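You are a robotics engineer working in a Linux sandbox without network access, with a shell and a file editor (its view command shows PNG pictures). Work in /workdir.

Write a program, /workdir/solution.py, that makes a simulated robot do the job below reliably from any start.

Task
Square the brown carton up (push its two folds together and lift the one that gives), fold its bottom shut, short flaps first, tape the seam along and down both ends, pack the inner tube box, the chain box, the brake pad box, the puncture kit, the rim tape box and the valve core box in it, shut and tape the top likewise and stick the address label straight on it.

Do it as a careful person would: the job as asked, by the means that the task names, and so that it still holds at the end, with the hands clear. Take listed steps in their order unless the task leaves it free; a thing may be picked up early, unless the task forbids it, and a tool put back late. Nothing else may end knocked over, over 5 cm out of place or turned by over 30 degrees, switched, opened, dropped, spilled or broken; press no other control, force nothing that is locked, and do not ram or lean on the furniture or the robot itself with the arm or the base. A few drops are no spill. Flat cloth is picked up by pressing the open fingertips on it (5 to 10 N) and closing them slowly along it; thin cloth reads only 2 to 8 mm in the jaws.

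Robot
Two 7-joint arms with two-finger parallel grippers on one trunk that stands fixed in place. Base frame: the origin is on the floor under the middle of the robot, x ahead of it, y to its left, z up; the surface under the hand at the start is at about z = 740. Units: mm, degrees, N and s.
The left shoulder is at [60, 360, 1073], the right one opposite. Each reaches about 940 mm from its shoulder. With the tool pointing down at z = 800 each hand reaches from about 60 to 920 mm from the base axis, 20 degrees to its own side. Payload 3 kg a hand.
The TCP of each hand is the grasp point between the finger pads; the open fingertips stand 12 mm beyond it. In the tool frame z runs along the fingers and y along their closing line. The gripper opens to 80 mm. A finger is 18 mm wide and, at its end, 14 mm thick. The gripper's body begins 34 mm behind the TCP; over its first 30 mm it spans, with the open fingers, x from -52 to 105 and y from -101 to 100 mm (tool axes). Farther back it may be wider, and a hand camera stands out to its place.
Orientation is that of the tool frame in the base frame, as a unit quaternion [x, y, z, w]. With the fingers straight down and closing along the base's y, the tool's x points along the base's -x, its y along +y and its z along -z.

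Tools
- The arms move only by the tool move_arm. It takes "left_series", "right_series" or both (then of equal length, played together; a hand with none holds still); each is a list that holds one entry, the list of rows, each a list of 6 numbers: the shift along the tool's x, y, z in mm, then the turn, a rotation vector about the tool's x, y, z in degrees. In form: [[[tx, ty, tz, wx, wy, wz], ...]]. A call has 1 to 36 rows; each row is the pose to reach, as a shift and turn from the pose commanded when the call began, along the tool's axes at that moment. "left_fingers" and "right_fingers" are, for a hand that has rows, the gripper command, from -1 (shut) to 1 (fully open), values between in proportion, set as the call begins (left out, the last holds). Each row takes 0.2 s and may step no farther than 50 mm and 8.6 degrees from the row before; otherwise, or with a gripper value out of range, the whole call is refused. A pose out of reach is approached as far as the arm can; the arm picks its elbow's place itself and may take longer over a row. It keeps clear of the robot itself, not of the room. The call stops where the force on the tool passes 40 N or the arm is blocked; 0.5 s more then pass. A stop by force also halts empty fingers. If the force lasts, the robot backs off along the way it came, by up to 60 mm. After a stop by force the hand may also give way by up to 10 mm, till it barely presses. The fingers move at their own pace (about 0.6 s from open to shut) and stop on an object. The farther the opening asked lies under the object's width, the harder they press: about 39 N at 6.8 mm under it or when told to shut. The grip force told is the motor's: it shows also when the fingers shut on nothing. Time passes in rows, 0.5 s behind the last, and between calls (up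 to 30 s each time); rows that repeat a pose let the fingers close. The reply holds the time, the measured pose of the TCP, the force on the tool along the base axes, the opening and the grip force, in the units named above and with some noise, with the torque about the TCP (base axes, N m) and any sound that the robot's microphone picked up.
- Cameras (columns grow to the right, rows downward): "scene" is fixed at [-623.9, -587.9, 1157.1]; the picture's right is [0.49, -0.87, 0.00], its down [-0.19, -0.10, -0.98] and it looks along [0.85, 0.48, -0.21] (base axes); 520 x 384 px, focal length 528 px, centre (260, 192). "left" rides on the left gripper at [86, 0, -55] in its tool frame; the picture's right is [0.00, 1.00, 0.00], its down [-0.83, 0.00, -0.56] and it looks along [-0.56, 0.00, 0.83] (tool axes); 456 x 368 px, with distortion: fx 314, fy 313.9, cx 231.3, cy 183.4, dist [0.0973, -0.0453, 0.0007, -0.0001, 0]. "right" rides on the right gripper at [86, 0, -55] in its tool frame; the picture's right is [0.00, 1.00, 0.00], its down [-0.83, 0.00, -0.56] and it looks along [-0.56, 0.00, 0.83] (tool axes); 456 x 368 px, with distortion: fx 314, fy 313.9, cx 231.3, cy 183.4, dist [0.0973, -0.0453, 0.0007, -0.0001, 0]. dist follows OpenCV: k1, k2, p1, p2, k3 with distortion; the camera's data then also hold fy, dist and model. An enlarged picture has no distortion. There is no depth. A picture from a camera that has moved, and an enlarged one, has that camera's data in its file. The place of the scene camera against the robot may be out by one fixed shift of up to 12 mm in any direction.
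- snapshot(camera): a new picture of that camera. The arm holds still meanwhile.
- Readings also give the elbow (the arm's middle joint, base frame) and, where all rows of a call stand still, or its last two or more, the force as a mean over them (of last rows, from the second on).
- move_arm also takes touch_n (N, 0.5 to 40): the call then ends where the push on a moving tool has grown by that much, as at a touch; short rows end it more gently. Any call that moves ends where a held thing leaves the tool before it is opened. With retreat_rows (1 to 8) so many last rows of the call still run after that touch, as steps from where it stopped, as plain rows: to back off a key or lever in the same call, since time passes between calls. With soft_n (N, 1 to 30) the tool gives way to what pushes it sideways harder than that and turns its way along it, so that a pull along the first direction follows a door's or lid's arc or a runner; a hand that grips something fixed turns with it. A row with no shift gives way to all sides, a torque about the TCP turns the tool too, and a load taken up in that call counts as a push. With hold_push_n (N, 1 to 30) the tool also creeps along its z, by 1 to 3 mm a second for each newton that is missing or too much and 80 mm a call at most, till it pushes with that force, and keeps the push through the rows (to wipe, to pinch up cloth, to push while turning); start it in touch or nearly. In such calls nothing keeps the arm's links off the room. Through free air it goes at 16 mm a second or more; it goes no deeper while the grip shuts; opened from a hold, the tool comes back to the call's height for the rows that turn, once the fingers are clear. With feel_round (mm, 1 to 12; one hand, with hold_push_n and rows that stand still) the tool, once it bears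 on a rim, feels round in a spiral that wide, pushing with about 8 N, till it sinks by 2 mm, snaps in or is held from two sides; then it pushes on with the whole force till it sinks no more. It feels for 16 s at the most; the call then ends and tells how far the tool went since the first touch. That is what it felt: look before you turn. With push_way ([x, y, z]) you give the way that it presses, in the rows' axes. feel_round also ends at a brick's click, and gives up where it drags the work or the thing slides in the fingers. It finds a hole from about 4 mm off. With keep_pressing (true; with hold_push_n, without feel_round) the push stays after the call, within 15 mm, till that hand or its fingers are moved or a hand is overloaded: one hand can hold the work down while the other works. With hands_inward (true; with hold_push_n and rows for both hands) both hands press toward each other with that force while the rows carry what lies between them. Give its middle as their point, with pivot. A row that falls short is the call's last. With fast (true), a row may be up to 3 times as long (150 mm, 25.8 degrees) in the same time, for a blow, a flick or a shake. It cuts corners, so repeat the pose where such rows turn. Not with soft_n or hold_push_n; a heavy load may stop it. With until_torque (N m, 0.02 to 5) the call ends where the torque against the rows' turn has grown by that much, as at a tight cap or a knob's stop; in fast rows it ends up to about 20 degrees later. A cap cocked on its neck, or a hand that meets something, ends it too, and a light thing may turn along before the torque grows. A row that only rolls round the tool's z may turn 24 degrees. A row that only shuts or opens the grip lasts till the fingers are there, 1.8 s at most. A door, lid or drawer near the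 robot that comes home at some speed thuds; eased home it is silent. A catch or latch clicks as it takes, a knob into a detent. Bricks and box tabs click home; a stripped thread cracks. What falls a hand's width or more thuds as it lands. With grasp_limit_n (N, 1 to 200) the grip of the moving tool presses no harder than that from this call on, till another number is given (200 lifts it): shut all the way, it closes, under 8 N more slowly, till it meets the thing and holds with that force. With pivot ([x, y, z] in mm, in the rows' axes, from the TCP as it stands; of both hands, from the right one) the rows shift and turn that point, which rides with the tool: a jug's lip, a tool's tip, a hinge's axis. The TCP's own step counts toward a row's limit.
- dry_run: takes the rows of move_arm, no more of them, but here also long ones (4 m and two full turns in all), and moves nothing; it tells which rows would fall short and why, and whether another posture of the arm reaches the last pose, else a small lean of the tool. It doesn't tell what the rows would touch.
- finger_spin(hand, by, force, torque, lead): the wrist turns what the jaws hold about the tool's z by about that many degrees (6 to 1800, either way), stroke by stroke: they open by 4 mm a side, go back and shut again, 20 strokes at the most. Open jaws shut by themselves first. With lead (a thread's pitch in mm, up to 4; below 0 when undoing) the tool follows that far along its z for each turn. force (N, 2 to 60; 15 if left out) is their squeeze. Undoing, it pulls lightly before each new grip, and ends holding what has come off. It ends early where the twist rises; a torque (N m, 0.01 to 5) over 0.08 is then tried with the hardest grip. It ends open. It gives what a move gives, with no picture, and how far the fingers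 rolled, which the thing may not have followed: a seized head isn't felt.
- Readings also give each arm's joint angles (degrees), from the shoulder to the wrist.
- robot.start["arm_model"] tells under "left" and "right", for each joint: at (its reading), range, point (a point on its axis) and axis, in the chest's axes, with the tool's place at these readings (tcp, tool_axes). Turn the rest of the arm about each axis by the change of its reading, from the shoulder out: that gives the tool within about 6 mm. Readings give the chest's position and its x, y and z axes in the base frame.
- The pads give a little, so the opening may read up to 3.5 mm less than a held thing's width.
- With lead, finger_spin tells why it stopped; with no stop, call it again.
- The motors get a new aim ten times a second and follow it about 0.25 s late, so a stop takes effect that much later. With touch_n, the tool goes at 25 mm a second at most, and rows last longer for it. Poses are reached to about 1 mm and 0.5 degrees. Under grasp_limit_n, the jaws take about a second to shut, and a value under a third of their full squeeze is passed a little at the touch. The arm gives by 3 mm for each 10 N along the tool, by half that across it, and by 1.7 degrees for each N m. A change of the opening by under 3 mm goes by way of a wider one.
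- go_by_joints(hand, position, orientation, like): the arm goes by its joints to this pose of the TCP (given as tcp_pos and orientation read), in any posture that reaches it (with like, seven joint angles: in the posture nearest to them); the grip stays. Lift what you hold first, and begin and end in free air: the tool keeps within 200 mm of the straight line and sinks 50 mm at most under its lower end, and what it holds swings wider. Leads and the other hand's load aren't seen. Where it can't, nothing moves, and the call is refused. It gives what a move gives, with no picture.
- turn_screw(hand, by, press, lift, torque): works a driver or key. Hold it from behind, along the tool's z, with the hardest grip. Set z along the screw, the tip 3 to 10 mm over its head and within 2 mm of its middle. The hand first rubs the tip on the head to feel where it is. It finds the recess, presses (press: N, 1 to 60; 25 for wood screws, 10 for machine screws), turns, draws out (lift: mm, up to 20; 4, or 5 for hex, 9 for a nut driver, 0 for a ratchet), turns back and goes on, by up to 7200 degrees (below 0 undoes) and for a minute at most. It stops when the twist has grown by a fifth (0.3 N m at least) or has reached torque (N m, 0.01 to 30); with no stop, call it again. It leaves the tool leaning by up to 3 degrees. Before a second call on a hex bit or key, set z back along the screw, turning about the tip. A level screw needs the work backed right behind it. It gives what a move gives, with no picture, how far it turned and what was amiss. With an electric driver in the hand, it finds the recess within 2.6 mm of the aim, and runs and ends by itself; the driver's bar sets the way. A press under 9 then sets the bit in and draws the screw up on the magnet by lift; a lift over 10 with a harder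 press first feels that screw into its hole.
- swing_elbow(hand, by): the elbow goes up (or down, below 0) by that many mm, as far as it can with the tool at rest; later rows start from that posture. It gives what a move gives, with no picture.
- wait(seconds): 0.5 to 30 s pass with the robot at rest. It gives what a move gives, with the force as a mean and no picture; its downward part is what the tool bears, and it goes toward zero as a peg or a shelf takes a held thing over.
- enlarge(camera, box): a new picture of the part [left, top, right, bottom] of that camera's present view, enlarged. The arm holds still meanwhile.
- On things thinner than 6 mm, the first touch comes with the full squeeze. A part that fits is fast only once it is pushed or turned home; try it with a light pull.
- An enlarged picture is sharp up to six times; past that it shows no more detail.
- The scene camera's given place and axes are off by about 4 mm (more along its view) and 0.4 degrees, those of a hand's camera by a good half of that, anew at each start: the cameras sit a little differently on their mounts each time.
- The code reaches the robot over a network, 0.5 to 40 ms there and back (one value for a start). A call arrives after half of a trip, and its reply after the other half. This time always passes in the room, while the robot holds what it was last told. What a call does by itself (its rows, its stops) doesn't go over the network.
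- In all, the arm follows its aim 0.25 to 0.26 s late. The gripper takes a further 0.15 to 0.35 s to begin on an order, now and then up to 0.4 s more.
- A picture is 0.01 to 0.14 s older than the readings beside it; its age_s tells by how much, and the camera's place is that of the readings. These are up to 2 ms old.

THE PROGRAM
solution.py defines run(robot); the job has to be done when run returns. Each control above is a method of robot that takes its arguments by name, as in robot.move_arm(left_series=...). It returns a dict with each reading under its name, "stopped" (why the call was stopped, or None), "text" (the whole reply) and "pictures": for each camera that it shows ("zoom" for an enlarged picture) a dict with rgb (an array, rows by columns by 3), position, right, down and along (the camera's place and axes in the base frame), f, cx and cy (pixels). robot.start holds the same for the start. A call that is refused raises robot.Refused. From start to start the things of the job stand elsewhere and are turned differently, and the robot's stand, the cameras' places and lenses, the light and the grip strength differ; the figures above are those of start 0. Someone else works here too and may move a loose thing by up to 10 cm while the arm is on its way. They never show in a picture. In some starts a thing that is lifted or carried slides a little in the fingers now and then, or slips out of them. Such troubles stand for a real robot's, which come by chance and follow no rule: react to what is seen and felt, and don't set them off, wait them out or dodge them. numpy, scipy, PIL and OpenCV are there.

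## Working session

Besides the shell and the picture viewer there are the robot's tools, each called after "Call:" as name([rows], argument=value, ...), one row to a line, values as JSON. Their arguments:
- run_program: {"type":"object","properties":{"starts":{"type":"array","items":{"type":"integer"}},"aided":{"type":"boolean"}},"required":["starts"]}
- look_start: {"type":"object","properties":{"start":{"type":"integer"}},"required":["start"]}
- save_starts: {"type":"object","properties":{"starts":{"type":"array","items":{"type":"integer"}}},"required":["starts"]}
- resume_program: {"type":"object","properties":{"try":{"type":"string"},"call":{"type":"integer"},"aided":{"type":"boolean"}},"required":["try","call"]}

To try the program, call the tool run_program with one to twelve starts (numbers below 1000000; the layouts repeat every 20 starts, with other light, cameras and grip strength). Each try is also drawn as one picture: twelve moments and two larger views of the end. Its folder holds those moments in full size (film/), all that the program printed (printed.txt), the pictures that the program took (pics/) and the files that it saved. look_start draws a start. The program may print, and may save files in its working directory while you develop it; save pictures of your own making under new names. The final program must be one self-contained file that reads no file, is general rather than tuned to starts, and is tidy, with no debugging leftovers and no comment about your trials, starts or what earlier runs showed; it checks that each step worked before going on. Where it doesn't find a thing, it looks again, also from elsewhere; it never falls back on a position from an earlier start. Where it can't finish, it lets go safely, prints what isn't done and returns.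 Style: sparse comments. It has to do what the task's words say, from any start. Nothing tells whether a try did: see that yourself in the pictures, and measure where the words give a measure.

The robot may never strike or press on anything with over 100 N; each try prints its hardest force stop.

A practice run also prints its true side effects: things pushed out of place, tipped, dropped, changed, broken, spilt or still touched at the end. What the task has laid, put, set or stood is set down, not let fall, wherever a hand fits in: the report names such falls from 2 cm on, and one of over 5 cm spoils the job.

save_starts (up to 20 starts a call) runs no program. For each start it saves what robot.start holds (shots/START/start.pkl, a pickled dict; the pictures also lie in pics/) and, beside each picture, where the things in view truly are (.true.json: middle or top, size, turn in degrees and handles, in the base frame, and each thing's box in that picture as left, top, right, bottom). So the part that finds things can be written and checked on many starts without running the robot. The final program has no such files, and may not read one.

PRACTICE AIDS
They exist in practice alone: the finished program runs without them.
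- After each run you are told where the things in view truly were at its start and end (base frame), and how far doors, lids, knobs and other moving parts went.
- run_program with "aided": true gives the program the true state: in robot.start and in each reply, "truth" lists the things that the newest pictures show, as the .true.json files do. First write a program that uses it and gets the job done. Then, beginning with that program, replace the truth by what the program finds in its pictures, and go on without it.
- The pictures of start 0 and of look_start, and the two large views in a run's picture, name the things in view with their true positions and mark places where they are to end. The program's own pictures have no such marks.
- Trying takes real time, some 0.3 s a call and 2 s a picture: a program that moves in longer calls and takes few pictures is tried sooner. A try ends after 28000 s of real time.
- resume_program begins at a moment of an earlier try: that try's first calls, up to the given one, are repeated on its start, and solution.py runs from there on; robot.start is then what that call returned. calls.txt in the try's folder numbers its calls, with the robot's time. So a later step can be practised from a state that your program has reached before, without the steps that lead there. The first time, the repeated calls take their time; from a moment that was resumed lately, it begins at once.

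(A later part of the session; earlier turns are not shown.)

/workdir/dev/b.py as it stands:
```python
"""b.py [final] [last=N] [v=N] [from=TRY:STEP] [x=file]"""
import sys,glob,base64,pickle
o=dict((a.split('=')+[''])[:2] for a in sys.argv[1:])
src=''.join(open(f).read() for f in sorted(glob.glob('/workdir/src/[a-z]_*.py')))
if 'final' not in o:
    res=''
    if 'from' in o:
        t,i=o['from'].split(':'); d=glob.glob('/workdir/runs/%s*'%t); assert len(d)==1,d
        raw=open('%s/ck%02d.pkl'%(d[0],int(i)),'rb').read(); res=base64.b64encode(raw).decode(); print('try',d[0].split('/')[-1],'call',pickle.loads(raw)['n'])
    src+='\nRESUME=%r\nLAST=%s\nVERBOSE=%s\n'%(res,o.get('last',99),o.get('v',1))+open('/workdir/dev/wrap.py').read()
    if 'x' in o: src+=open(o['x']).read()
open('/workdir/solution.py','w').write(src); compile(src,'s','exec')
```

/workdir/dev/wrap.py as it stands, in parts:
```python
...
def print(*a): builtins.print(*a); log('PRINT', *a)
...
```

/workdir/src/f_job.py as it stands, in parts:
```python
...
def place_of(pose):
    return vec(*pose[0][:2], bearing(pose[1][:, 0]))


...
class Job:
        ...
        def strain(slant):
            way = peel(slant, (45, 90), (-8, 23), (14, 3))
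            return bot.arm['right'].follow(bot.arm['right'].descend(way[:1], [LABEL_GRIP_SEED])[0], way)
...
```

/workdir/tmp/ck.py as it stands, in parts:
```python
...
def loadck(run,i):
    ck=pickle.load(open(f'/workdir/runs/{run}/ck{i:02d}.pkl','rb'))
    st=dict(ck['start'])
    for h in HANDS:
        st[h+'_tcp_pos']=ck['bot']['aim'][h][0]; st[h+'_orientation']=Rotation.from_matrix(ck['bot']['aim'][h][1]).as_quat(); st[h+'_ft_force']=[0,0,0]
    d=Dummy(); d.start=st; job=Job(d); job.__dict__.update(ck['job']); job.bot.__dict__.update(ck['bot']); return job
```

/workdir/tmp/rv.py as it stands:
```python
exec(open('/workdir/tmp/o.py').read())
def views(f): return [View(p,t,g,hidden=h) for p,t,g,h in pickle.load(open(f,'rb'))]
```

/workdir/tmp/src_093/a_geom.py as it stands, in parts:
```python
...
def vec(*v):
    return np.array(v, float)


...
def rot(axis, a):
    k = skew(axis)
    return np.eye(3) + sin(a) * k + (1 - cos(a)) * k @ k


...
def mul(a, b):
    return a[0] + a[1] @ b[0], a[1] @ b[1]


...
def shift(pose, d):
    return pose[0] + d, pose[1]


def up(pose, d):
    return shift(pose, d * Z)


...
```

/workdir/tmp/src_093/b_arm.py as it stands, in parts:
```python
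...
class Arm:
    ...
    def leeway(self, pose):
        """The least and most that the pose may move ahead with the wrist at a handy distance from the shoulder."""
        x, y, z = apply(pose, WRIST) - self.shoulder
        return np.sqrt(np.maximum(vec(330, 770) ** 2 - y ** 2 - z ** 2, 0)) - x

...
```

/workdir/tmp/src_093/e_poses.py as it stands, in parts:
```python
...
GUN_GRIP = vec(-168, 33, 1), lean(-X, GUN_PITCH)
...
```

```bash
cd /workdir; cat src/c_vision.py; cat tmp/ck.py; cat dev/wrap.py
```

```text
# ---------------------------------------------------------------- vision

CAMERA_AT = vec(86, 0, -55)
CAMERA_ALONG = unit(vec(-0.5614, 0, 0.8275))
MAT_TINT = vec(-0.12, -0.11)
CARD_TINT = vec(0.31, -0.18)


def camera_pose(target, side, tilt, distance):
    """The hand pose that looks at `target` from the direction `side`, `tilt` off the vertical."""
    along = -Z * cos(tilt) - side * sin(tilt)
    down = Z * -sin(tilt) + side * cos(tilt)
    world = np.column_stack([np.cross(-down, along), -down, along])
    R = world @ np.column_stack([Y, np.cross(CAMERA_ALONG, Y), CAMERA_ALONG]).T
    return target - along * distance - R @ CAMERA_AT, R


def ramp(v, low, high):
    return np.clip((v - low) / (high - low), 0, 1).astype(np.float32)


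def fill(shape, outlines):
    mask = np.zeros(shape, np.uint8)
    for points in outlines:
        points = np.round(np.clip(points, -2e4, 2e4) * 16).astype(np.int32)
        cv2.fillConvexPoly(mask, cv2.convexHull(points), 1, shift=4)
    return mask


def sample(image, uv, border=0.0):
    uv = np.clip(uv, -9999, 9999).astype(np.float32)
    return cv2.remap(image, uv[..., 0], uv[..., 1], cv2.INTER_LINEAR,
                     borderMode=cv2.BORDER_CONSTANT, borderValue=border)


class View:
    """A picture without distortion, with its colours taken relative to the bench mat."""

    def __init__(self, picture, tool, gap, hidden=()):
        self.K = np.array([[picture['f'], 0, picture['cx']],
                           [0, picture.get('fy', picture['f']), picture['cy']], [0, 0, 1]])
        self.eye = vec(*picture['position'])
        self.axes = np.column_stack([picture['right'], picture['down'], picture['along']])
        dist = vec(*picture.get('dist', [0] * 5))
        self.rgb = cv2.undistort(np.ascontiguousarray(picture['rgb']), self.K, dist)
        self.shape = self.rgb.shape[:2]
        fingers = [apply(tool, block((-14, 13), (s * (gap / 2 - 2), s * (gap / 2 + 24)), (-34, 14)))
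                   for s in (1, -1)]
        inside = cv2.undistort(np.full(self.shape, 255, np.uint8), self.K, dist) > 250
        self.valid = (inside & (self.mask(fingers + list(hidden)) == 0)).astype(np.float32)

        log = np.log(cv2.GaussianBlur(self.rgb.astype(np.float32), (0, 0), 0.7) + 6)
        tint = log[..., [0, 2]] - log[..., 1:2]
        light = log.mean(2)
        grey = self.mask([apply(tool, block((-4, 8), (s * (gap / 2 + 4), s * (gap / 2 + 12)), (-25, 6)))
                          for s in (1, -1)])
        mat = np.median(tint[grey > 0], 0) + MAT_TINT
        for radius in (0.09, 0.07, 0.05, 0.05):
            is_mat = (np.linalg.norm(tint - mat, axis=2) < radius) & (self.valid > 0)
            if is_mat.sum() > 2000:
                mat = np.median(tint[is_mat], 0)
        tint[np.median(self.rgb, 2) > 247] = mat - MAT_TINT
        self.red, self.blue = np.moveaxis((tint - mat).astype(np.float32), 2, 0)
        light -= np.median(light[is_mat] if is_mat.any() else light)
        weight = is_mat.astype(np.float32)
        self.light = light - cv2.blur(light * weight, (91, 91)) / (cv2.blur(weight, (91, 91)) + 0.02)

    def project(self, points):
        q = (points - self.eye) @ self.axes
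        return q[..., :2] / np.maximum(q[..., 2:], 5) * self.K.diagonal()[:2] + self.K[:2, 2]

    def mask(self, parts):
        return fill(self.shape, [self.project(p) for p in parts
                                 if ((p - self.eye) @ self.axes[:, 2]).min() > 5])

    def onto(self, points, z):
        """Where the rays through these points meet the level z."""
        d = points - self.eye
        return self.eye + d * (z - self.eye[2]) / np.minimum(d[..., 2:], -1)

    def values(self, image, points):
        """The image's values at those of the points that are in sight."""
        uv = self.project(np.asarray(points, float))[None]
        return sample(image, uv)[sample(self.valid, uv) > 0.99]

    def hues(self):
        r, b = self.red, self.blue
        return {'blue': ramp(b - r, 0.1, 0.25) * ramp(b, 0.1, 0.2),
                'red': ramp(r + b, 0.3, 0.45) * ramp(r - b, 0.15, 0.3),
                'green': ramp(-r, 0.05, 0.12) * ramp(-b, 0.03, 0.08),
                'yellow': ramp(-b - r, 0.1, 0.25) * ramp(r, 0.05, 0.12)}

    def card(self):
        along = (self.red * CARD_TINT[0] + self.blue * CARD_TINT[1]) / (CARD_TINT @ CARD_TINT)
        across = np.abs(self.red * CARD_TINT[1] - self.blue * CARD_TINT[0]) / np.linalg.norm(CARD_TINT)
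        return ramp(along, 0.25, 0.8) * ramp(across / np.maximum(along, 1), 0.22, 0.14)

    def thing(self):
        return np.maximum(ramp(np.hypot(self.red, self.blue), 0.05, 0.13), ramp(self.light, 0.25, 0.4))

    def grey(self):
        return ramp(np.hypot(self.red + MAT_TINT[0], self.blue + MAT_TINT[1]), 0.13, 0.07)

    def white(self):
        return self.grey * ramp(self.light, 0.15, 0.4)


def search(view, score, model, guess, yaws, radius, ring=14, count=1):
    """The best places (contrast, x, y, yaw) for the outline of model((x, y, yaw)) near a guess."""
    parts = model((*guess, yaws[0]))
    z = np.mean([p[:, 2].mean() for p in parts])
    extent = min(np.linalg.norm(view.onto(np.vstack(parts), z)[:, :2] - guess, axis=1).max(), 500)
    step = np.clip(extent / 25, 3.5, 8)
    half = int((extent + 2 * ring) / step)
    n = half + int(radius / step)
    a, b = np.meshgrid(*[np.arange(-n, n + 1) * step] * 2)
    uv = view.project(np.dstack([a + guess[0], b + guess[1], np.full_like(a, z)]))
    plan = sample((score - 0.5) * view.valid, uv)
    kernel = cv2.getStructuringElement(cv2.MORPH_ELLIPSE, (2 * round(ring / step) + 1,) * 2)
    maps = []
    for yaw in yaws:
        outlines = [(view.onto(p, z)[:, :2] - guess) / step + half for p in model((*guess, yaw))]
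        inner = fill((2 * half + 1,) * 2, outlines).astype(np.float32)
        outer = cv2.dilate(inner, kernel) - inner
        maps.append(cv2.matchTemplate(plan, inner / inner.sum() - outer / outer.sum(), cv2.TM_CCORR))
    best, which = np.max(maps, 0), np.argmax(maps, 0)
    found = []
    for _ in range(count):
        i, j = np.unravel_index(best.argmax(), best.shape)
        found.append((best[i, j], guess[0] + (j - n + half) * step, guess[1] + (i - n + half) * step,
                      yaws[which[i, j]]))
        best[max(i - 11, 0):i + 12, max(j - 11, 0):j + 12] = -1
    return found


def outline_points(view, parts):
    """Points on the outline of convex parts, as (corner, next corner, share, pixel, outward normal)."""
    uv = view.project(np.vstack(parts))
    first, second, share, start = [], [], [], 0
    for part in parts:
        hull = start + cv2.convexHull(uv[start:start + len(part)].astype(np.float32), returnPoints=False).ravel()
        for a, b in zip(hull, np.roll(hull, -1)):
            n = int(min(np.linalg.norm(uv[b] - uv[a]) / 4 + 0.3, 150))
            first += [a] * n
            second += [b] * n
            share += [(k + 0.5) / n for k in range(n)]
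        start += len(part)
    first, second, share = np.array(first, int), np.array(second, int), np.array(share)[:, None]
    edge = uv[second] - uv[first]
    normal = edge[:, ::-1] * (1, -1) / np.linalg.norm(edge, axis=1, keepdims=True)
    pixel = uv[first] + share * edge
    covered = view.mask(parts).astype(np.float32)
    keep = np.ones(len(pixel), bool)
    for d in (-3, 2, 5) if len(pixel) else ():
        probe = (pixel + d * normal)[None]
        keep &= (sample(view.valid, probe)[0] > 0.99) & ((d < 0) | (sample(covered, probe)[0] < 0.5))
    return first[keep], second[keep], share[keep], pixel[keep], normal[keep]


def fit(sights, guess, spread, reaches=(14, 10, 7, 5, 4, 3, 3)):
    """Moves the outline of model(p) onto the score's edges, for each (view, score, model) in sights.

    Returns p and the share of the visible outline that lies on an edge.
    The outline may swell evenly, by blur and, from close by, by an error in the camera's place."""
    p, swell = np.array(guess, float), 0
    distance = min(np.linalg.norm(view.eye - model(p)[0].mean(0)) for view, _, model in sights)
    prior = 1 / np.square([*spread, max(0.7, (300 / distance) ** 2 / 2)])
    nudges = np.diag(np.minimum(spread, 5) / 5)
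    for reach in reaches:
        offsets = np.arange(-reach - 2.75, reach + 3, 0.5)
        where = offsets[6:-5] - 0.25
        shapes, J, gaps, strength = {}, [], [], []
        for view, score, model in sights:
            if model not in shapes:
                shapes[model] = model(p), np.array([np.vstack(model(p + e)) for e in nudges])
            parts, nudged = shapes[model]
            first, second, share, pixel, normal = outline_points(view, parts)
            if not len(pixel):
                continue
            line = pixel[:, None] + (offsets[:, None] + swell) * normal[:, None]
            total = np.pad(np.cumsum(sample(score, line), 1), ((0, 0), (1, 0)))
            drop = (2 * total[:, 6:-6] - total[:, :-12] - total[:, 12:]) / 6
            drop *= sample(view.valid, line)[:, 11:] > 0.99
            k = np.argmax(drop * (1 - 0.35 * (where / reach) ** 2), 1)
            gaps.append(where[k])
            strength.append(drop[np.arange(len(k)), k])
            moved = (view.project(nudged) - view.project(np.vstack(parts))) / nudges.diagonal()[:, None, None]
            J.append(((moved[:, first] * (1 - share) + moved[:, second] * share) * normal).sum(2).T)
        if not J:
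            return p, 0.0
        gaps, strength = np.concatenate(gaps), np.concatenate(strength)
        J = np.column_stack([np.vstack(J), np.ones(len(gaps))])
        move, pull = np.zeros(len(prior)), prior * np.append(guess - p, 0.7 - swell)
        for scale in (reach, reach / 2, reach / 3):
            w = 0.2 * ramp(strength, 0.2, 0.5) / (1 + ((gaps - J @ move) / scale) ** 2) ** 2
            move = np.linalg.solve(J.T @ (J * w[:, None]) + np.diag(prior), J.T @ (w * gaps) + pull)
        p, swell = p + move[:-1], swell + move[-1]
    return p, np.sum((np.abs(gaps - J @ move) < 2.5) & (strength > 0.3)) / max(len(gaps), 25)


def find(views, scorer, model, yaws, near=None, radius=330, ring=14, count=1):
    """Candidates (merit, (x, y, yaw)) for a rigid thing, near a place or anywhere in the views."""
    sights = [(view, scorer(view), model) for view in views]
    rough = []
    for view, score, _ in sights:
        guess = view.onto(view.eye + view.axes[:, 2], TABLE)[:2] if near is None else vec(*near[:2])
        rough += [(*hit, view, score) for hit in search(view, score, model, guess, yaws, radius, ring, count)]
    found = []
    for _, x, y, _, view, score in sorted(rough, key=lambda hit: -hit[0])[:2 * count + 1]:
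        contrast, *p = search(view, score, model, vec(x, y), yaws, 30, ring)[0]
        p, share = fit(sights, p, (15, 15, 10), (8, 6, 4, 3, 3))
        found.append((share * min(1, contrast / 0.55), p))
    return sorted(found, key=lambda hit: -hit[0])

exec(open('/workdir/tmp/rv.py').read())
class Dummy: pass
def loadck(run,i):
    ck=pickle.load(open(f'/workdir/runs/{run}/ck{i:02d}.pkl','rb'))
    st=dict(ck['start'])
    for h in HANDS:
        st[h+'_tcp_pos']=ck['bot']['aim'][h][0]; st[h+'_orientation']=Rotation.from_matrix(ck['bot']['aim'][h][1]).as_quat(); st[h+'_ft_force']=[0,0,0]
    d=Dummy(); d.start=st; job=Job(d); job.__dict__.update(ck['job']); job.bot.__dict__.update(ck['bot']); return job

# ================= dev wrapper
import sys, pickle, base64, time, builtins, traceback
np.set_printoptions(precision=1, suppress=True, linewidth=200)
_log = open('log.txt', 'w')
def print(*a): builtins.print(*a); log('PRINT', *a)
def log(*a): builtins.print(*a, file=_log, flush=True)
class Proxy:
    def __init__(s, r, n=0, start=None):
        s.r, s.n, s.Refused, s.truth, s.t = r, n, r.Refused, {}, 0
        s.start = {**(start or {}), **r.start}
    def __getattr__(s, name):
        def call(**k):
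            rep = getattr(s.r, name)(**k); s.n += 1; s.t = rep.get('time_s', s.t)
            if name in ('snapshot', 'enlarge'):
                for t in rep.get('truth') or []: s.truth[t['name']] = t; t['n'] = s.n
            elif name != 'dry_run' and (VERBOSE or rep.get('stopped')):
                log('    %d %s %.0fs' % (s.n, name[:4], s.t), *['%s %s F%s g%.0f%s %s' % (h[0], np.round(rep[h + '_tcp_pos']).astype(int), vec(*rep[h + '_ft_force']), rep[h + '_finger_gap'], ' T%s' % np.round(100 * vec(*rep[h + '_torque']) @ Rotation.from_quat(rep[h + '_orientation']).as_matrix()).astype(int) if h == 'right' and 18 < rep[h + '_finger_gap'] < 25 else '', np.round(rep[h + '_joint angles']).astype(int).tolist() if VERBOSE > 1 or rep.get('stopped') or name != 'move_arm' or len(k.get(h + '_series', [[]])[0]) > 9 else '') for h in HANDS if VERBOSE > 1 or rep.get('stopped') or h + '_series' in k or k.get('hand') == h], str(rep.get('stopped') or '')[:150])
            if name == 'dry_run' and 'every row' not in rep['text']: log('    %d DRY' % s.n, rep['text'][:260])
            if name == 'move_arm' and not rep.get('stopped'):
                t = [l for l in rep['text'].split('\n') if 'short' in l or 'reach' in l]
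                if t: log('    %d TEXT' % s.n, ' '.join(t)[:300])
            snd = [l for l in rep.get('text', '').split('\n') if 'sound' in l.lower() or 'heard' in l.lower()]
            if snd and set(snd[0][7:].split(', ')) != {'rip'}: log('    %d SOUND' % s.n, snd)
            return rep
        return call
def true_carton(px):
    T = px.truth; o = []
    if 'brown carton' in T:
        t = T['brown carton']; o.append('C%s y%s t%s' % (t['centre'], t['yaw'], t['tilt']))
    for n, t in sorted(T.items()):
        if 'now' in t and t['n'] >= px.n - 1: o.append('%s=%g' % (''.join(w[0] for w in n.split()[2:]), t['now']))
    return ' '.join(o)
def shot(px, tag, views, parts):
    ims = []
    for v in views:
        im = v.rgb.copy()
        if parts is not None:
            for p in outline_points(v, parts)[3]: cv2.circle(im, (int(round(p[0])), int(round(p[1]))), 1, (255, 0, 255), -1)
        ims.append(im)
    cv2.imwrite('v%03d_%s.png' % (px.n, tag), np.hstack(ims)[:, :, ::-1])
    pickle.dump([(v.picture, v.tool, v.gap_, v.hidden) for v in views], open('v%03d_%s.pkl' % (px.n, tag), 'wb'))
_vi = View.__init__
def _vi2(s, picture, tool, gap, hidden=()):
    _vi(s, picture, tool, gap, hidden); s.picture, s.tool, s.gap_, s.hidden = picture, tool, gap, hidden
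View.__init__ = _vi2
def terr(px, name, xy, yaw, per=180):
    t = px.truth.get(name)
    return '' if not t else 'err %s %.1f' % (np.array(xy) - t['centre'][:2], wrap(yaw - t['yaw'], per))
def hook(px):
    g = globals()
    def wrapf(name, model, extra):
        f = g[name]
        def w(views, *a, **k):
            t0 = time.process_time(); p = f(views, *a, **k)
            log('  %d %s' % (px.n, name), a[0] if a and isinstance(a[0], str) else '', None if p is None else vec(*p), '' if p is None and name != 'find_carton' else extra(p, *a), '%.1fs' % (time.process_time() - t0))
            if len(views) < 4 or p is None or name == 'find_flat': shot(px, name[5:], views, None if p is None else model(p, *a))
            return p
        g[name] = w
    def flat_err(p, *a):
        t = px.truth.get('brown carton'); return terr(px, 'brown carton', p[:2], p[2] - 90, 360)
    def carton_err(p, *a):
        t = px.truth.get('brown carton')
        if not t or p is None: return true_carton(px)
        d = (vec(*t['centre'][:2], 0) - vec(*p[:2], 0)) @ rot(Z, p[2])
        return 'err [%.1f %.1f] %.1f | ' % (d[0] - 0 * sin(p[3]), abs(d[1]) - 76.75, wrap(p[2] - t['yaw'], 180)) + true_carton(px)
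    wrapf('find_flat', lambda p, *a: flat_model(p), flat_err)
    wrapf('find_tube', lambda p, *a: tube_model(p), lambda p, *a: flat_err(p) + ' ' + true_carton(px))
    wrapf('find_carton', lambda p, rim, *a: carton_model(rim)(p), carton_err)
    wrapf('find_gun', lambda p, *a: gun_model(p), lambda p, *a: terr(px, 'red tape gun', apply(gun_pose(p), (-140, 48, 0))[:2], p[2]))
    wrapf('find_label', lambda p, near=None, z=LABEL_Z: rigid(LABEL, z=z)(p), lambda p, *a: terr(px, 'address label', p[:2], p[2] - 90))
    wrapf('find_box', lambda p, n, *a: box_model(p[3:])(p), lambda p, n, *a: terr(px, n, p[:2], p[2], 90 if 'rim' in n else 180))
    plan = Job.best_place
    def plan2(s, *a, **k):
        t0 = time.process_time(); r = plan(s, *a, **k); log('  plan', place_of(r), 'cost %.1f' % LASTC[0], '%.1fs' % (time.process_time() - t0)); return r
    Job.best_place = plan2
    ft = g['fit']
    def fit2(sights, guess, spread, *a):
        r = ft(sights, guess, spread, *a)
        if sys._getframe(1).f_code.co_name == 'square': log('  hover', r[0] - guess, 'share %.2f' % r[1]); shot(px, 'hover', [s[0] for s in sights], flat_model(r[0]))
        return r
    g['fit'] = fit2
    tc = g['tape_contrast']
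    def tc2(vs, c, rim):
        r = tc(vs, c, rim); log('  %d tape_contrast %.2f' % (px.n, r)); shot(px, 'ends', vs, None); pickle.dump((c, rim), open('v%03d_endspose.pkl' % px.n, 'wb')); return r
    g['tape_contrast'] = tc2
    ci = g['colours_inside']
    def ci2(v, c):
        r = ci(v, c); log('  %d inside' % px.n, *['%s=%d' % kv for kv in r.items()]); shot(px, 'inside', [v], None); return r
    g['colours_inside'] = ci2
    rg = Roller.go
    def rg2(s, *a, **k):
        rg(s, *a, **k); log('  R %d' % px.n, '%.0f,%.0f t%d n%.0f F%.1f,%.1f g%.1f' % (*s.at, s.tilt, s.normal, *s.push, s.pried), 'SNAP' * s.bot.heard('snap') + '~' * s.bot.heard('rip'))
    Roller.go = rg2
    dr = Job.droop
    def dr2(s):
        r = dr(s); t = px.truth.get('red tape gun'); log('  G droop %.1f' % r, t and t['tilt'], 'grip', s.bot.reply['right_grasp_force'], s.handle); return r
    Job.droop = dr2
    ch = g['choose']
    def ch2(*a):
        r = ch(*a); LASTC[0] = r[0]
        if not isinstance(r[1], (tuple, list)) or isinstance(r[1][0], (int, float)): log('  choose', r)
        return r
    g['choose'] = ch2
LASTC = [0]
def run(robot):
    ck = pickle.loads(base64.b64decode(RESUME)) if RESUME else None
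    px = Proxy(robot, ck['n'] if ck else 0, ck and ck['start']); hook(px)
    job = Job(px); first = 0
    if ck:
        job.__dict__.update(ck['job']); job.bot.__dict__.update(ck['bot']); first = ck['i']
        if job.gun is not None and len(job.gun) == 3: job.gun = vec(*job.gun, 0, 0)
    try:
        if 'experiment' in globals(): return experiment(job, px)
        for i, (name, step) in enumerate(job.steps()):
            if i < first: continue
            if i > LAST: break
            pickle.dump({'n': px.n, 'i': i, 'start': {k: px.start[k] for k in ('arm_model', 'chest position')},
                         'job': {k: v for k, v in job.__dict__.items() if k != 'bot'},
                         'bot': {k: getattr(job.bot, k) for k in ('aim', 'above')}}, open('ck%02d.pkl' % i, 'wb'))
            log('== %d %s (call %d, %.0fs)' % (i, name, px.n, px.t))
            if hasattr(job, 'attempt'): job.attempt(name, step)
            else: step()
        log('DONE', px.n, px.t)
    except Exception as e:
        log('FAILED', repr(e), [(f.name, f.lineno) for f in traceback.extract_tb(e.__traceback__)][1:])
        for h in HANDS: log('   ', h, job.bot.pose(h)[0], 'aim', job.bot.aim[h][0], np.round(job.bot.reply[h + '_joint angles']))
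    for cam in ('scene', 'left', 'right'):
        cv2.imwrite('end_%s.png' % cam, px.snapshot(camera=cam)['pictures'][cam]['rgb'][:, :, ::-1])
    log('end', true_carton(px))
```

```bash
cd /workdir; python3 dev/b.py; cat tmp/sw.py; cat dev/h.py; cat dev/s.sh; cat dev/l.sh
```

```text
exec(open('/workdir/tmp/ck.py').read())
import glob,os,sys
I=int(sys.argv[1])
runs=sorted(os.path.basename(d) for d in glob.glob('/workdir/runs/09[012]_*') if os.path.exists(d+'/ck%02d.pkl'%I))
seen=set(); ims=[]
for r in runs:
    lay=int(r.split('start')[1])%20
    if lay in seen: continue
    seen.add(lay)
    j=loadck(r,I); g=j.gun; old=place_of(j.carton); j.carton=j.station()
    ahead=gun_pose(g)[1][:,0]
    grasp=shift(j.gun_grasp(g),4*ahead)
    head = mul(spot(*g[:3]), (16 * X, np.eye(3)))
    start=(grasp[0]+175*Z, head[1]@rot(Y,55)@GUN_GRIP[1])
    j.bot.aim['right']=start; got=[]
    j.bot.move=lambda right:got.append(right)
    j.swing_gun(mul(j.carton,gun_ready(j.rim)))
    S=[j.solids('tape gun',carton=True)]
    j.flaps[:]=90; S.append(j.solids('tape gun',carton=True))
    j.bot.aim['right']=mul(j.carton,taping(j.rim,-165,83,20)); j.swing_gun(up(j.gun_grasp(g),110))
    im=np.full((300,360,3),255,np.uint8)
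    P=lambda p:np.round(np.c_[(350-np.atleast_2d(p)[:,1])*0.38,(1000-np.atleast_2d(p)[:,0])*0.38]).astype(np.int32)
    cv2.line(im,tuple(P([j.edge,600])[0]),tuple(P([j.edge,-600])[0]),(0,0,0))
    for (c,R),h,rad in j.solids(carton=True):
        cv2.polylines(im,[cv2.convexHull(P(c+block(*[(-a-rad*(i<2),a+rad*(i<2)) for i,a in enumerate(h)])@R.T))],True,(90,90,90))
    o=[]
    for way,col,s in zip(got,((0,0,255),(0,160,0)),S):
        zs=[]
        for k,p in enumerate(way):
            G=mul(p,inv(GUN_GRIP)); a,b,c=apply(G,[(0,0,0),(-116,52,0),(-295,30,0)]); zs.append(apply(G,GUN_HEAD)[:,2].min()-TABLE)
            if k%3==0: cv2.polylines(im,[P(np.array([a,b,c]))],False,(255,160,160)); 
            cv2.circle(im,tuple(P(b)[0]),2,col,-1)
        arm=j.bot.arm['right']
        o.append('z%s gun %d hand %d strain %d'%(np.round(zs[::4]).astype(int),clearance(np.vstack([apply(p,GUN_POINTS) for p in way]),s),clearance(np.vstack([hand_points(p,22) for p in way]),s),arm.follow(arm.postures(way[:1])[0],way)[0]))
    print(lay,np.round(place_of(j.carton)-old).astype(int),*o)
    cv2.putText(im,'%s'%(r[9:]),(3,290),0,0.45,(0,0,0))
    ims.append(im)
ims+=[ims[0]*0]*(-len(ims)%5)
cv2.imwrite('/workdir/tmp/m.png',np.vstack([np.hstack(ims[i:i+5]) for i in range(0,len(ims),5)]))
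"""Offline harness: runs the job from each layout's survey state against a tracking-IK mock and reports margins."""
import warnings; warnings.simplefilter('ignore')
import sys,os,glob,pickle,json,time
os.environ['OPENBLAS_NUM_THREADS']='1'
import numpy as np
SRC=os.environ.get('SRC','/workdir/src')
exec(compile(''.join(open(f).read() for f in sorted(glob.glob(SRC+'/[a-y]_*.py'))),'all.py','exec'))
np.set_printoptions(precision=1,suppress=True,linewidth=220)
CK={0:'061_start0',1:'067_start21',2:'058_start2',3:'064_start3',4:'067_start24',5:'067_start25',6:'067_start26',7:'064_start7',8:'067_start28',9:'061_start9',10:'064_start10',11:'064_start11',12:'067_start32',13:'067_start33',14:'067_start34',15:'068_start35',16:'068_start36',17:'068_start37',18:'068_start38',19:'068_start39'}
def fk1(arm,q):
    R,t,P,A=np.eye(3),np.zeros(3),[],[]
    for point,axis,a in zip(arm.points,arm.axes,q-arm.at):
        P.append(R@point+t); A.append(R@axis); R=R@rot(axis,a); t=P[-1]-R@point
    return R@arm.tool[0]+t,R@arm.tool[1],np.array(P),np.array(A)
LAM=float(os.environ.get('LAM',1e-3)); SC=float(os.environ.get('SC',1000))
def rv(R):
    a=np.arccos(np.clip((np.trace(R)-1)/2,-1,1)); v=vec(R[2,1]-R[1,2],R[0,2]-R[2,0],R[1,0]-R[0,1])
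    return v*(0.5 if a<1e-6 else a/(2*np.sin(a)))
def track1(arm,q,pose):
    for k in range(25):
        p,R,P,A=fk1(arm,q); e=np.r_[(pose[0]-p)/SC,rv(pose[1]@R.T)]
        if np.linalg.norm(e[:3])*SC<0.4 and np.linalg.norm(e[3:])<0.003: return q,0,P
        J=np.vstack([np.cross(A,p-P).T/SC,A.T])
        for _ in range(2):
            d=np.degrees(J.T@np.linalg.solve(J@J.T+LAM*np.eye(6),e)); d*=min(1,5/np.abs(d).max())
            hit=(q+d<arm.low)|(q+d>arm.high)
            if not hit.any(): break
            J[:,hit]=0
        q=np.clip(q+d,arm.low,arm.high)
    return q,max(np.linalg.norm(e[:3])*SC,np.degrees(np.linalg.norm(e[3:]))*3),P
def segd(a,b,c,d):
    u=np.linspace(a,b,12); v=np.linspace(c,d,12); return np.linalg.norm(u[:,None]-v,axis=2).min()
def hand_solids(pose,gap):
    return [solid(pose,(-26,26),(-101,101),(-98,-34)),solid(pose,(-52,-30),(-22,22),(-78,-38)),solid(pose,(30,105),(-15,15),(-85,-55)),solid(pose,(0,0),(0,0),(-250,-105),50),solid(pose,(-9,9),(-gap/2-14,gap/2+14),(-34,12))]
GUNP=np.vstack([disc(0,0,13,(-28,0,28)),disc(-105,57,52,(-28,0,28)),wire(block((-294,-60),(19,41),(-13,13)),20)])
class Mock:
    class Refused(Exception): pass
    def __init__(s,ck):
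        s.st=dict(ck['start']); s.arm={h:Arm(s.st,h) for h in HANDS}; s.cmd={h:camera_pose(vec(*xy,TABLE),-X,14,495) for h,xy in zip(HANDS,SURVEY[0])}; s.q={h:s.arm[h].solve([s.cmd[h]])[0][0] for h in HANDS}
        s.g={h:80 for h in HANDS}; s.rows=[]; s.calls=0; s.job=None; s.step=''; s.notes=[]; s.gos=[]; s.P={h:fk1(s.arm[h],s.q[h])[2] for h in HANDS}; s.start=s.rep()
    def frames(s):
        fr=sys._getframe(); o=[]
        while fr: o.append(fr); fr=fr.f_back
        return o
    def rep(s):
        s.calls+=1; r=dict(s.st,stopped=None,text='heard: rip')
        for h in HANDS:
            r[h+'_tcp_pos']=list(s.cmd[h][0]); r[h+'_orientation']=list(Rotation.from_matrix(s.cmd[h][1]).as_quat()); r[h+'_finger_gap']=s.g[h]; r[h+'_joint angles']=list(s.q[h]); r[h+'_torque']=[0,0,0]; r[h+'_ft_force']=[0,0,0]; r[h+'_grasp_force']=30
        d=unit(s.cmd['left'][0]-s.cmd['right'][0])
        for fr in s.frames():
            n=fr.f_code.co_name
            if n in('clamp','square','bear') and not any(f.f_code.co_name in('settle','travel','go') for f in s.frames()): r['left_ft_force']=list(14*d); r['right_ft_force']=list(-12*d)
            if n=='drag': r['left_ft_force']=r['right_ft_force']=[0,0,6]; break
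            if n=='go' and 'x' in fr.f_locals and 'tilt' in fr.f_locals:
                ro=fr.f_locals['self']; p=ro.at; t=ro.tilt; a=vec(sin(t),-cos(t)); b=vec(cos(t),sin(t)); C=0.33*np.outer(a,a)+1.5*np.outer(b,b); F=np.zeros(2)
                for _ in range(100):
                    q=p+C@F; best=None
                    for hx,top in ((113.5,-0.5),(108,3.5)):
                        dd=q-vec(np.clip(q[0],-hx,hx),min(q[1],top)); L=np.linalg.norm(dd)
                        if best is None or L<best[0]: best=L,dd/max(L,1e-6)
                    L,nn=best; f=max(0,np.linalg.norm(F)+0.3*(12-L)); F=0.7*F+0.3*f*nn
                if np.linalg.norm(F)>0.5: F=F-1.0*vec(-nn[1],nn[0])
                F3=ro.carton[1]@vec(F[0],0,F[1]); hand=s.cmd['right']; gun=mul(hand,inv(ro.grip))
                r['right_torque']=list((np.cross(gun[0]-hand[0],F3)-np.cross(gun[1]@GUN_MIDDLE,GUN_WEIGHT))/1000); r['right_ft_force']=list(F3-GUN_WEIGHT)
                if t<43 and p[0]<-110: r['text']='heard: snap'
        return r
    def where(s):
        return '/'.join(f.f_code.co_name for f in s.frames()[::-1] if f.f_code.co_filename=='all.py' and f.f_code.co_name not in('move','<lambda>','attempt','seek','<listcomp>'))
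    def note(s,moving,where):
        job=s.job; m={'step':s.step,'where':where,'call':s.calls,'q':{h:s.q[h].copy() for h in HANDS},'pose':dict(s.cmd),'moving':moving}
        pts={h:hand_points(s.cmd[h],s.g[h]) for h in HANDS}
        m['hh']=clearance(pts['left'],hand_solids(s.cmd['right'],s.g['right']))
        seg={h:[(s.P[h][3],s.P[h][5]),(s.P[h][5],apply(s.cmd[h],-110*Z))] for h in HANDS}
        m['aa']=min(segd(*a,*b) for a in seg['left'] for b in seg['right'])
        but=next((f.f_locals.get('what') or f.f_locals.get('name') for f in s.frames() if f.f_code.co_name in('pack',)),None)
        if any(k in where for k in('tape','gun')): but='tape gun'
        sol=job.solids(but,carton=False)
        if 'label' in where: sol=[x for x in sol if x[1][2]!=37.5]
        m['room']={h:clearance(pts[h],sol) for h in moving}
        if 'pack' in where and 'left' in moving and 'put' not in where: m['flap']=clearance(pts['left'],job.solids(but,carton=True)[-5:])
        if 'right' in job.held and 'right' in moving and 'put/' not in where+'/' and 'take_gun' not in where:
            gp=apply(mul(s.cmd['right'],inv(GUN_GRIP)),GUNP); m['gun']=clearance(gp,sol+hand_solids(s.cmd['left'],s.g['left'])+([] if where.endswith('/go') else carton_solids(job.carton,job.rim,job.flaps)))
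            m['gunz']=gp[:,2].min()-TABLE
        s.rows.append(m)
    def rows_of(s,h,ser): return [mul(s.cmd[h],(vec(*r[:3]),Rotation.from_rotvec(r[3:],degrees=True).as_matrix())) for r in ser[0]]
    def follow(s,h,q,a,b):
        n=int(max(np.linalg.norm(b[0]-a[0])/30,angle(a[1].T@b[1])/5))+1
        for k in range(n): q,err,P=track1(s.arm[h],q,between(a,b,(k+1)/n))
        return q,err,P
    def move_arm(s,left_series=None,right_series=None,left_fingers=None,right_fingers=None,**k):
        json.dumps([left_series,right_series,left_fingers,right_fingers,k]); where=s.where()
        ways={h:s.rows_of(h,ser) for h,ser in zip(HANDS,(left_series,right_series)) if ser}
        for ser in (left_series,right_series):
            if ser:
                r=np.array([[0]*6]+ser[0]); assert 2<=len(r)<=37 and np.linalg.norm(np.diff(r[:,:3],axis=0),axis=1).max()<=50
                Rs=Rotation.from_rotvec(r[:,3:],degrees=True); assert np.degrees((Rs[:-1].inv()*Rs[1:]).magnitude()).max()<=8.6
        for h,f in zip(HANDS,(left_fingers,right_fingers)):
            if f is not None:
                s.g[h]=40*(f+1)
                for fr in s.frames():
                    if fr.f_code.co_name=='grip' and s.g[h]<1: s.g[h]=fr.f_locals['width']
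        n=len(next(iter(ways.values())))
        if 'put' in where and 'touch_n' in k: n-=2
        for i in range(n):
            short=False
            for h,w in ways.items():
                s.q[h],err,s.P[h]=s.follow(h,s.q[h],s.cmd[h],w[i]); s.cmd[h]=w[i]
                if err>4: short=True; s.notes.append('SHORT %s %s %s q%s'%(where,h,w[i][0],np.round(s.q[h]).astype(int))); s.cmd[h]=fk1(s.arm[h],s.q[h])[:2]
            s.note(list(ways),where)
            if short: break
        if os.environ.get('V'): print('  ',s.calls,where,*['%s %s %s'%(h[0],np.round(s.cmd[h][0]).astype(int),np.round(s.q[h]).astype(int).tolist()) for h in ways])
        return s.rep()
    def dry_run(s,left_series=None,right_series=None,**k):
        text=''
        for h,ser in zip(HANDS,(left_series,right_series)):
            if not ser: continue
            assert len(ser[0])<=36
            q,a=s.q[h],s.cmd[h]
            for b in s.rows_of(h,ser):
                q,err,_=s.follow(h,q,a,b); a=b
                if err>4: text+=f'{h} hand would fall short\n'; s.notes.append('dry %s %s'%(s.where(),h)); break
        return {'text':text or 'every row is in reach','stopped':None}
    def go_by_joints(s,hand,position,orientation,like=None):
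        pose=vec(*position),Rotation.from_quat(orientation).as_matrix(); q=vec(*like)
        q,err,P=s.follow(hand,q,fk1(s.arm[hand],q)[:2],pose)
        if err>4: s.notes.append('REFUSED %s'%s.where()); raise s.Refused('no posture')
        s.gos.append('%s%s%s'%(s.step,hand[0],'p'*('prepare' in s.where()))); s.q[hand],s.cmd[hand],s.P[hand]=q,pose,P; s.note([hand],s.where())
        if os.environ.get('V'): print('  ',s.calls,'GO',s.where(),hand,np.round(q).astype(int).tolist())
        return s.rep()
    def wait(s,seconds): return s.rep()
def load(lay):
    ck=pickle.load(open('/workdir/runs/%s/ck01.pkl'%CK[lay],'rb')) if os.path.exists('/workdir/runs/%s/ck01.pkl'%CK[lay]) else None
    m=Mock(ck); job=m.job=Job(m); job.__dict__.update({k:v for k,v in ck['job'].items() if k in('flat','gun','label','leaflet','edge','goods')})
    for n,p in job.goods.items():
        if len(p)==3: job.goods[n]=vec(*p,*GOODS[n][0])
    job.bot.look=lambda h:Dummy()
    G=globals(); job.gun=vec(*job.gun[:3],0,0); gun0=job.gun.copy()
    G.update(find_flat=lambda *a:place_of(job.flat),find_gun=lambda *a:gun0.copy(),find_label=lambda v,near=None,z=815:vec(*near),find_box=lambda v,n,free,near,*a:near.copy(),
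      find_tube=lambda v,near:vec(*near,0),find_carton=lambda v,rim,near,flaps:vec(*near,0,*flaps),fit=lambda s,p,*a:(p,1),tape_contrast=lambda *a:0.5,handle_edge=lambda *a:vec(50,0,-9))
    job.scan(); m.rows=[]
    return m,job
class Dummy: card=None
def play(lay,last=99):
    m,job=load(lay); m.flat0=job.flat; plans=[]; pd=job.plan_drag
    def pd2(): t0=time.time(); r=pd(); plans.append('drag%s:%.0f(%.0fs)'%(np.round(place_of(r[-1])-place_of(job.flat)).astype(int),cost[0],time.time()-t0)); return r
    job.plan_drag=pd2; plan=Job.best_place; ch=choose; cost=[0]
    def ch2(*a): r=ch(*a); cost[0]=r[0]; return r
    globals()['choose']=ch2
    def plan2(*a,**k):
        t0=time.time(); r=plan(job,*a,**k); plans.append('%s%s:%.0f'%(m.step,str(np.round(place_of(r)).astype(int).tolist()).replace(' ',''),cost[0])+'(%.0fs)'%(time.time()-t0)*(time.time()-t0>6)); return r
    job.best_place=plan2
    for i,(name,step) in enumerate(job.steps()):
        if not 1<=i<=last: continue
        m.step=i
        try: step()
        except Failed as e: m.notes.append('FAILED %d %s'%(i,e)); break
    globals()['choose']=ch
    return m,job,plans
def report(lay,last=99):
    t0=time.time(); m,job,plans=play(lay,last); out=['L%d flat%s edge %.0f %s rows %d %.0fs'%(lay,np.round(place_of(m.flat0)).astype(int),job.edge,' '.join(plans),len(m.rows),time.time()-t0)]
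    W={}
    def worst(key,r,v):
        k=(r['step'],key); w=r['where'].split('/'); w=w[0][:6]+'/'+w[-1][:6] if len(w)>1 else w[0][:9]
        if k not in W or v<W[k][0]: W[k]=v,w
    for r in m.rows:
        for h in r['moving']:
            q=r['q'][h]; a=m.arm[h]; c=h[0]
            if q[5]<3: worst(c+'q6',r,q[5])
            if q[3]<38: worst(c+'q4',r,q[3])
            sp=np.minimum(q-a.low,a.high-q)
            if sp.min()<7 and sp.argmin()!=5: worst(c+'lim%d'%(sp.argmin()+1),r,sp.min())
            if r['room'][h]<4: worst(c+'room',r,r['room'][h])
        if r['hh']<6: worst('hh',r,r['hh'])
        if r.get('gun',99)<18: worst('gun',r,r['gun'])
        if r['aa']<150: worst('aa',r,r['aa'])
        if r.get('flap',99)<8: worst('flap',r,r['flap'])
    out.append('    '+'; '.join('%s %s %.0f %s'%(k[0],k[1],v[0],v[1]) for k,v in W.items())+' GO '+' '.join(g[:-1] for g in m.gos if g[-1]=='p'))
    out+=['    '+n for n in m.notes]
    return '\n'.join(out)
if __name__=='__main__':
    o=dict(a.split('=') for a in sys.argv[1:] if '=' in a); lays=[int(a) for a in sys.argv[1:] if '=' not in a] or range(20)
    if len(lays)==1: print(report(lays[0],int(o.get('last',99)))); sys.exit()
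    import multiprocessing as mp
    with mp.Pool(2) as pool:
        for r in pool.imap(functools.partial(report,last=int(o.get('last',99))),lays): print(r,flush=True)
#!/bin/bash
# s.sh RUNPREFIX : troubles of each start
for d in /workdir/runs/$1_start*; do echo "-- $(basename $d): $(grep '^==' $d/log.txt | tail -1)"; grep -E "PRINT|FAILED|DONE|DRY|SOUND|None|TEXT|  G " $d/log.txt | grep -v snap | sed 's/  */ /g' | cut -c1-${2:-230} | head -${3:-24}; done
#!/bin/bash
# l.sh RUN FROM TO : log between steps, short
sed -n "/^== $2 /,/^== ${3:-99} /p" /workdir/runs/$1/log.txt | grep -v "^  choose" | sed 's/  */ /g; s/\[ /[/g; s/np.float64//g' | cut -c1-${4:-190}
```

```bash
cd /workdir; python3 - <<'E'
import re
s=open('tmp/sw.py').read()
s=s.replace("    start=(grasp[0]+175*Z, head[1]@rot(Y,55)@GUN_GRIP[1])\n","""    hanging=up(mul(up((head[0], head[1] @ rot(Y, 55)), 7.5), shift(GUN_GRIP, vec(-12, 0, 30))),35)
    start=shift(hanging, min(0, j.bot.arm['right'].leeway(hanging)[1]) * X); print('   start',np.round(start[0]-grasp[0]),np.round(j.bot.arm['right'].leeway(hanging)),np.round(j.bot.arm['right'].strain([start])),end=' ')
""")
open('tmp/sw.py','w').write(s)
E
(time python3 tmp/sw.py 6) 2>&1 | cut -c1-260 &
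cat > tmp/lb.py <<'E'
exec(open('/workdir/tmp/ck.py').read())
vs=views('/workdir/runs/096_start422/v438_label.pkl')
import glob
print(sorted(glob.glob('/workdir/runs/096_start422/ck*')))
j=loadck('093_start422',20) if glob.glob('/workdir/runs/093_start422/ck20*') else None
print(j and place_of(j.carton))
E
python3 tmp/lb.py; ls -d runs/*start422; wait
```

```text
[]
[467.4 115.1  17.8]
runs/093_start422
runs/095_start422
runs/096_start422
runs/097_start422
   start [102.  -5. 177.] [-363.   95.] [0.] 0 [-26  30   3] z[ 54  95 132 170 205 227] gun 27 hand 60 strain 0 z[245 210 152 119 127 129] gun 29 hand 60 strain 0
   start [101. -18. 177.] [-467.    2.] [5.] 3 [0 6 0] z[ 42  55  87 136 187 223] gun 21 hand 60 strain 5 z[249 240 217 211 223 190] gun 42 hand 60 strain 0
   start [102.   0. 177.] [-395.   47.] [0.] 6 [-4  3  0] z[ 42  55  87 136 187 223] gun 21 hand 60 strain 0 z[245 202 133  90  98 104] gun 26 hand 60 strain 0
   start [102.   0. 177.] [-394.   48.] [0.] 7 [-3  8  1] z[ 42  55  87 136 187 223] gun 25 hand 60 strain 0 z[245 199 124  77  84  95] gun 30 hand 60 strain 0
   start [ 76.  -0. 177.] [-504.  -26.] [12.] 8 [ 0 -6 -1] z[ 62 122 162 194 218 230] gun 26 hand 60 strain 89 z[249 240 216 211 225 185] gun 38 hand 31 strain 0
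   start [ 93.  10. 177.] [-454.   -8.] [18.] 9 [-3  5  1] z[ 42  55  87 136 188 223] gun 21 hand 60 strain 30 z[246 225 189 176 191 164] gun 33 hand 60 strain 0
   start [101. -17. 177.] [-409.   36.] [0.] 10 [-2  7 -1] z[ 42  55  87 136 187 223] gun 26 hand 60 strain 0 z[245 201 128  81  84 105] gun 19 hand 60 strain 0
   start [ 59.  -3. 177.] [-490.  -43.] [16.] 11 [ 0 12  0] z[ 54  95 131 170 206 227] gun 28 hand 60 strain 68 z[249 240 216 211 225 185] gun 46 hand 60 strain 0
   start [102.   3. 177.] [-388.   53.] [0.] 1 [-1  1 -4] z[ 62 122 162 194 218 230] gun 24 hand 60 strain 0 z[246 212 157 124 129 134] gun 26 hand 60 strain 0
   start [102.   0. 177.] [-305.  143.] [0.] 2 [-27  29   1] z[ 42  55  87 136 187 223] gun 19 hand 60 strain 0 z[245 198 123  76  83  95] gun 30 hand 60 strain 0
   start [102.   8. 177.] [-445.   24.] [0.] 13 [0 2 0] z[ 54  95 131 170 206 227] gun 26 hand 60 strain 1 z[246 225 191 178 190 169] gun 31 hand 60 strain 0
   start [ 44.   3. 177.] [-545.  -58.] [12.] 18 [0 6 1] z[ 62 122 162 194 218 230] gun 27 hand 60 strain 80 z[249 242 220 215 226 191] gun 39 hand 34 strain 0
   start [102.   9. 177.] [-427.   78.] [0.] 4 [-7  4 -1] z[ 62 122 162 194 218 230] gun 24 hand 60 strain 0 z[246 228 196 182 190 174] gun 27 hand 27 strain 0
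   start [102.   2. 177.] [-344.  105.] [0.] 5 [-44  50   3] z[ 42  55  87 136 187 223] gun 20 hand 60 strain 0 z[245 209 150 118 128 124] gun 40 hand 60 strain 0
   start [102.  -2. 177.] [-282.  160.] [0.] 12 [22 17  1] z[ 70 153 203 233 247 244] gun 29 hand 60 strain 0 z[246 221 179 156 161 154] gun 33 hand 47 strain 15
   start [100.  19. 177.] [-362.   82.] [0.] 14 [-1  2  0] z[ 70 153 202 233 248 244] gun 35 hand 60 strain 0 z[249 243 223 217 228 191] gun 46 hand 22 strain 0
   start [102.   7. 177.] [-322.  123.] [0.] 15 [-2 -2 -1] z[ 54  95 132 170 205 227] gun 24 hand 60 strain 2 z[245 200 127  80  84 100] gun 28 hand 60 strain 0
   start [ 36.  -8. 177.] [-506.  -66.] [17.] 16 [-3 -1  0] z[ 54  95 132 170 206 227] gun 25 hand 60 strain 1597 z[249 241 219 213 225 190] gun 46 hand 60 strain 0
   start [101.  12. 177.] [-411.   49.] [0.] 17 [-1  5 -1] z[ 54  95 131 170 206 227] gun 27 hand 60 strain 0 z[245 206 139  97  99 115] gun 25 hand 60 strain 0
   start [101. -16. 177.] [-334.  106.] [0.] 19 [0 0 0] z[ 62 123 163 194 218 230] gun 27 hand 60 strain 0 z[246 212 156 122 126 133] gun 30 hand 60 strain 0

real	0m18.853s
user	0m18.391s
sys	0m0.324s
```

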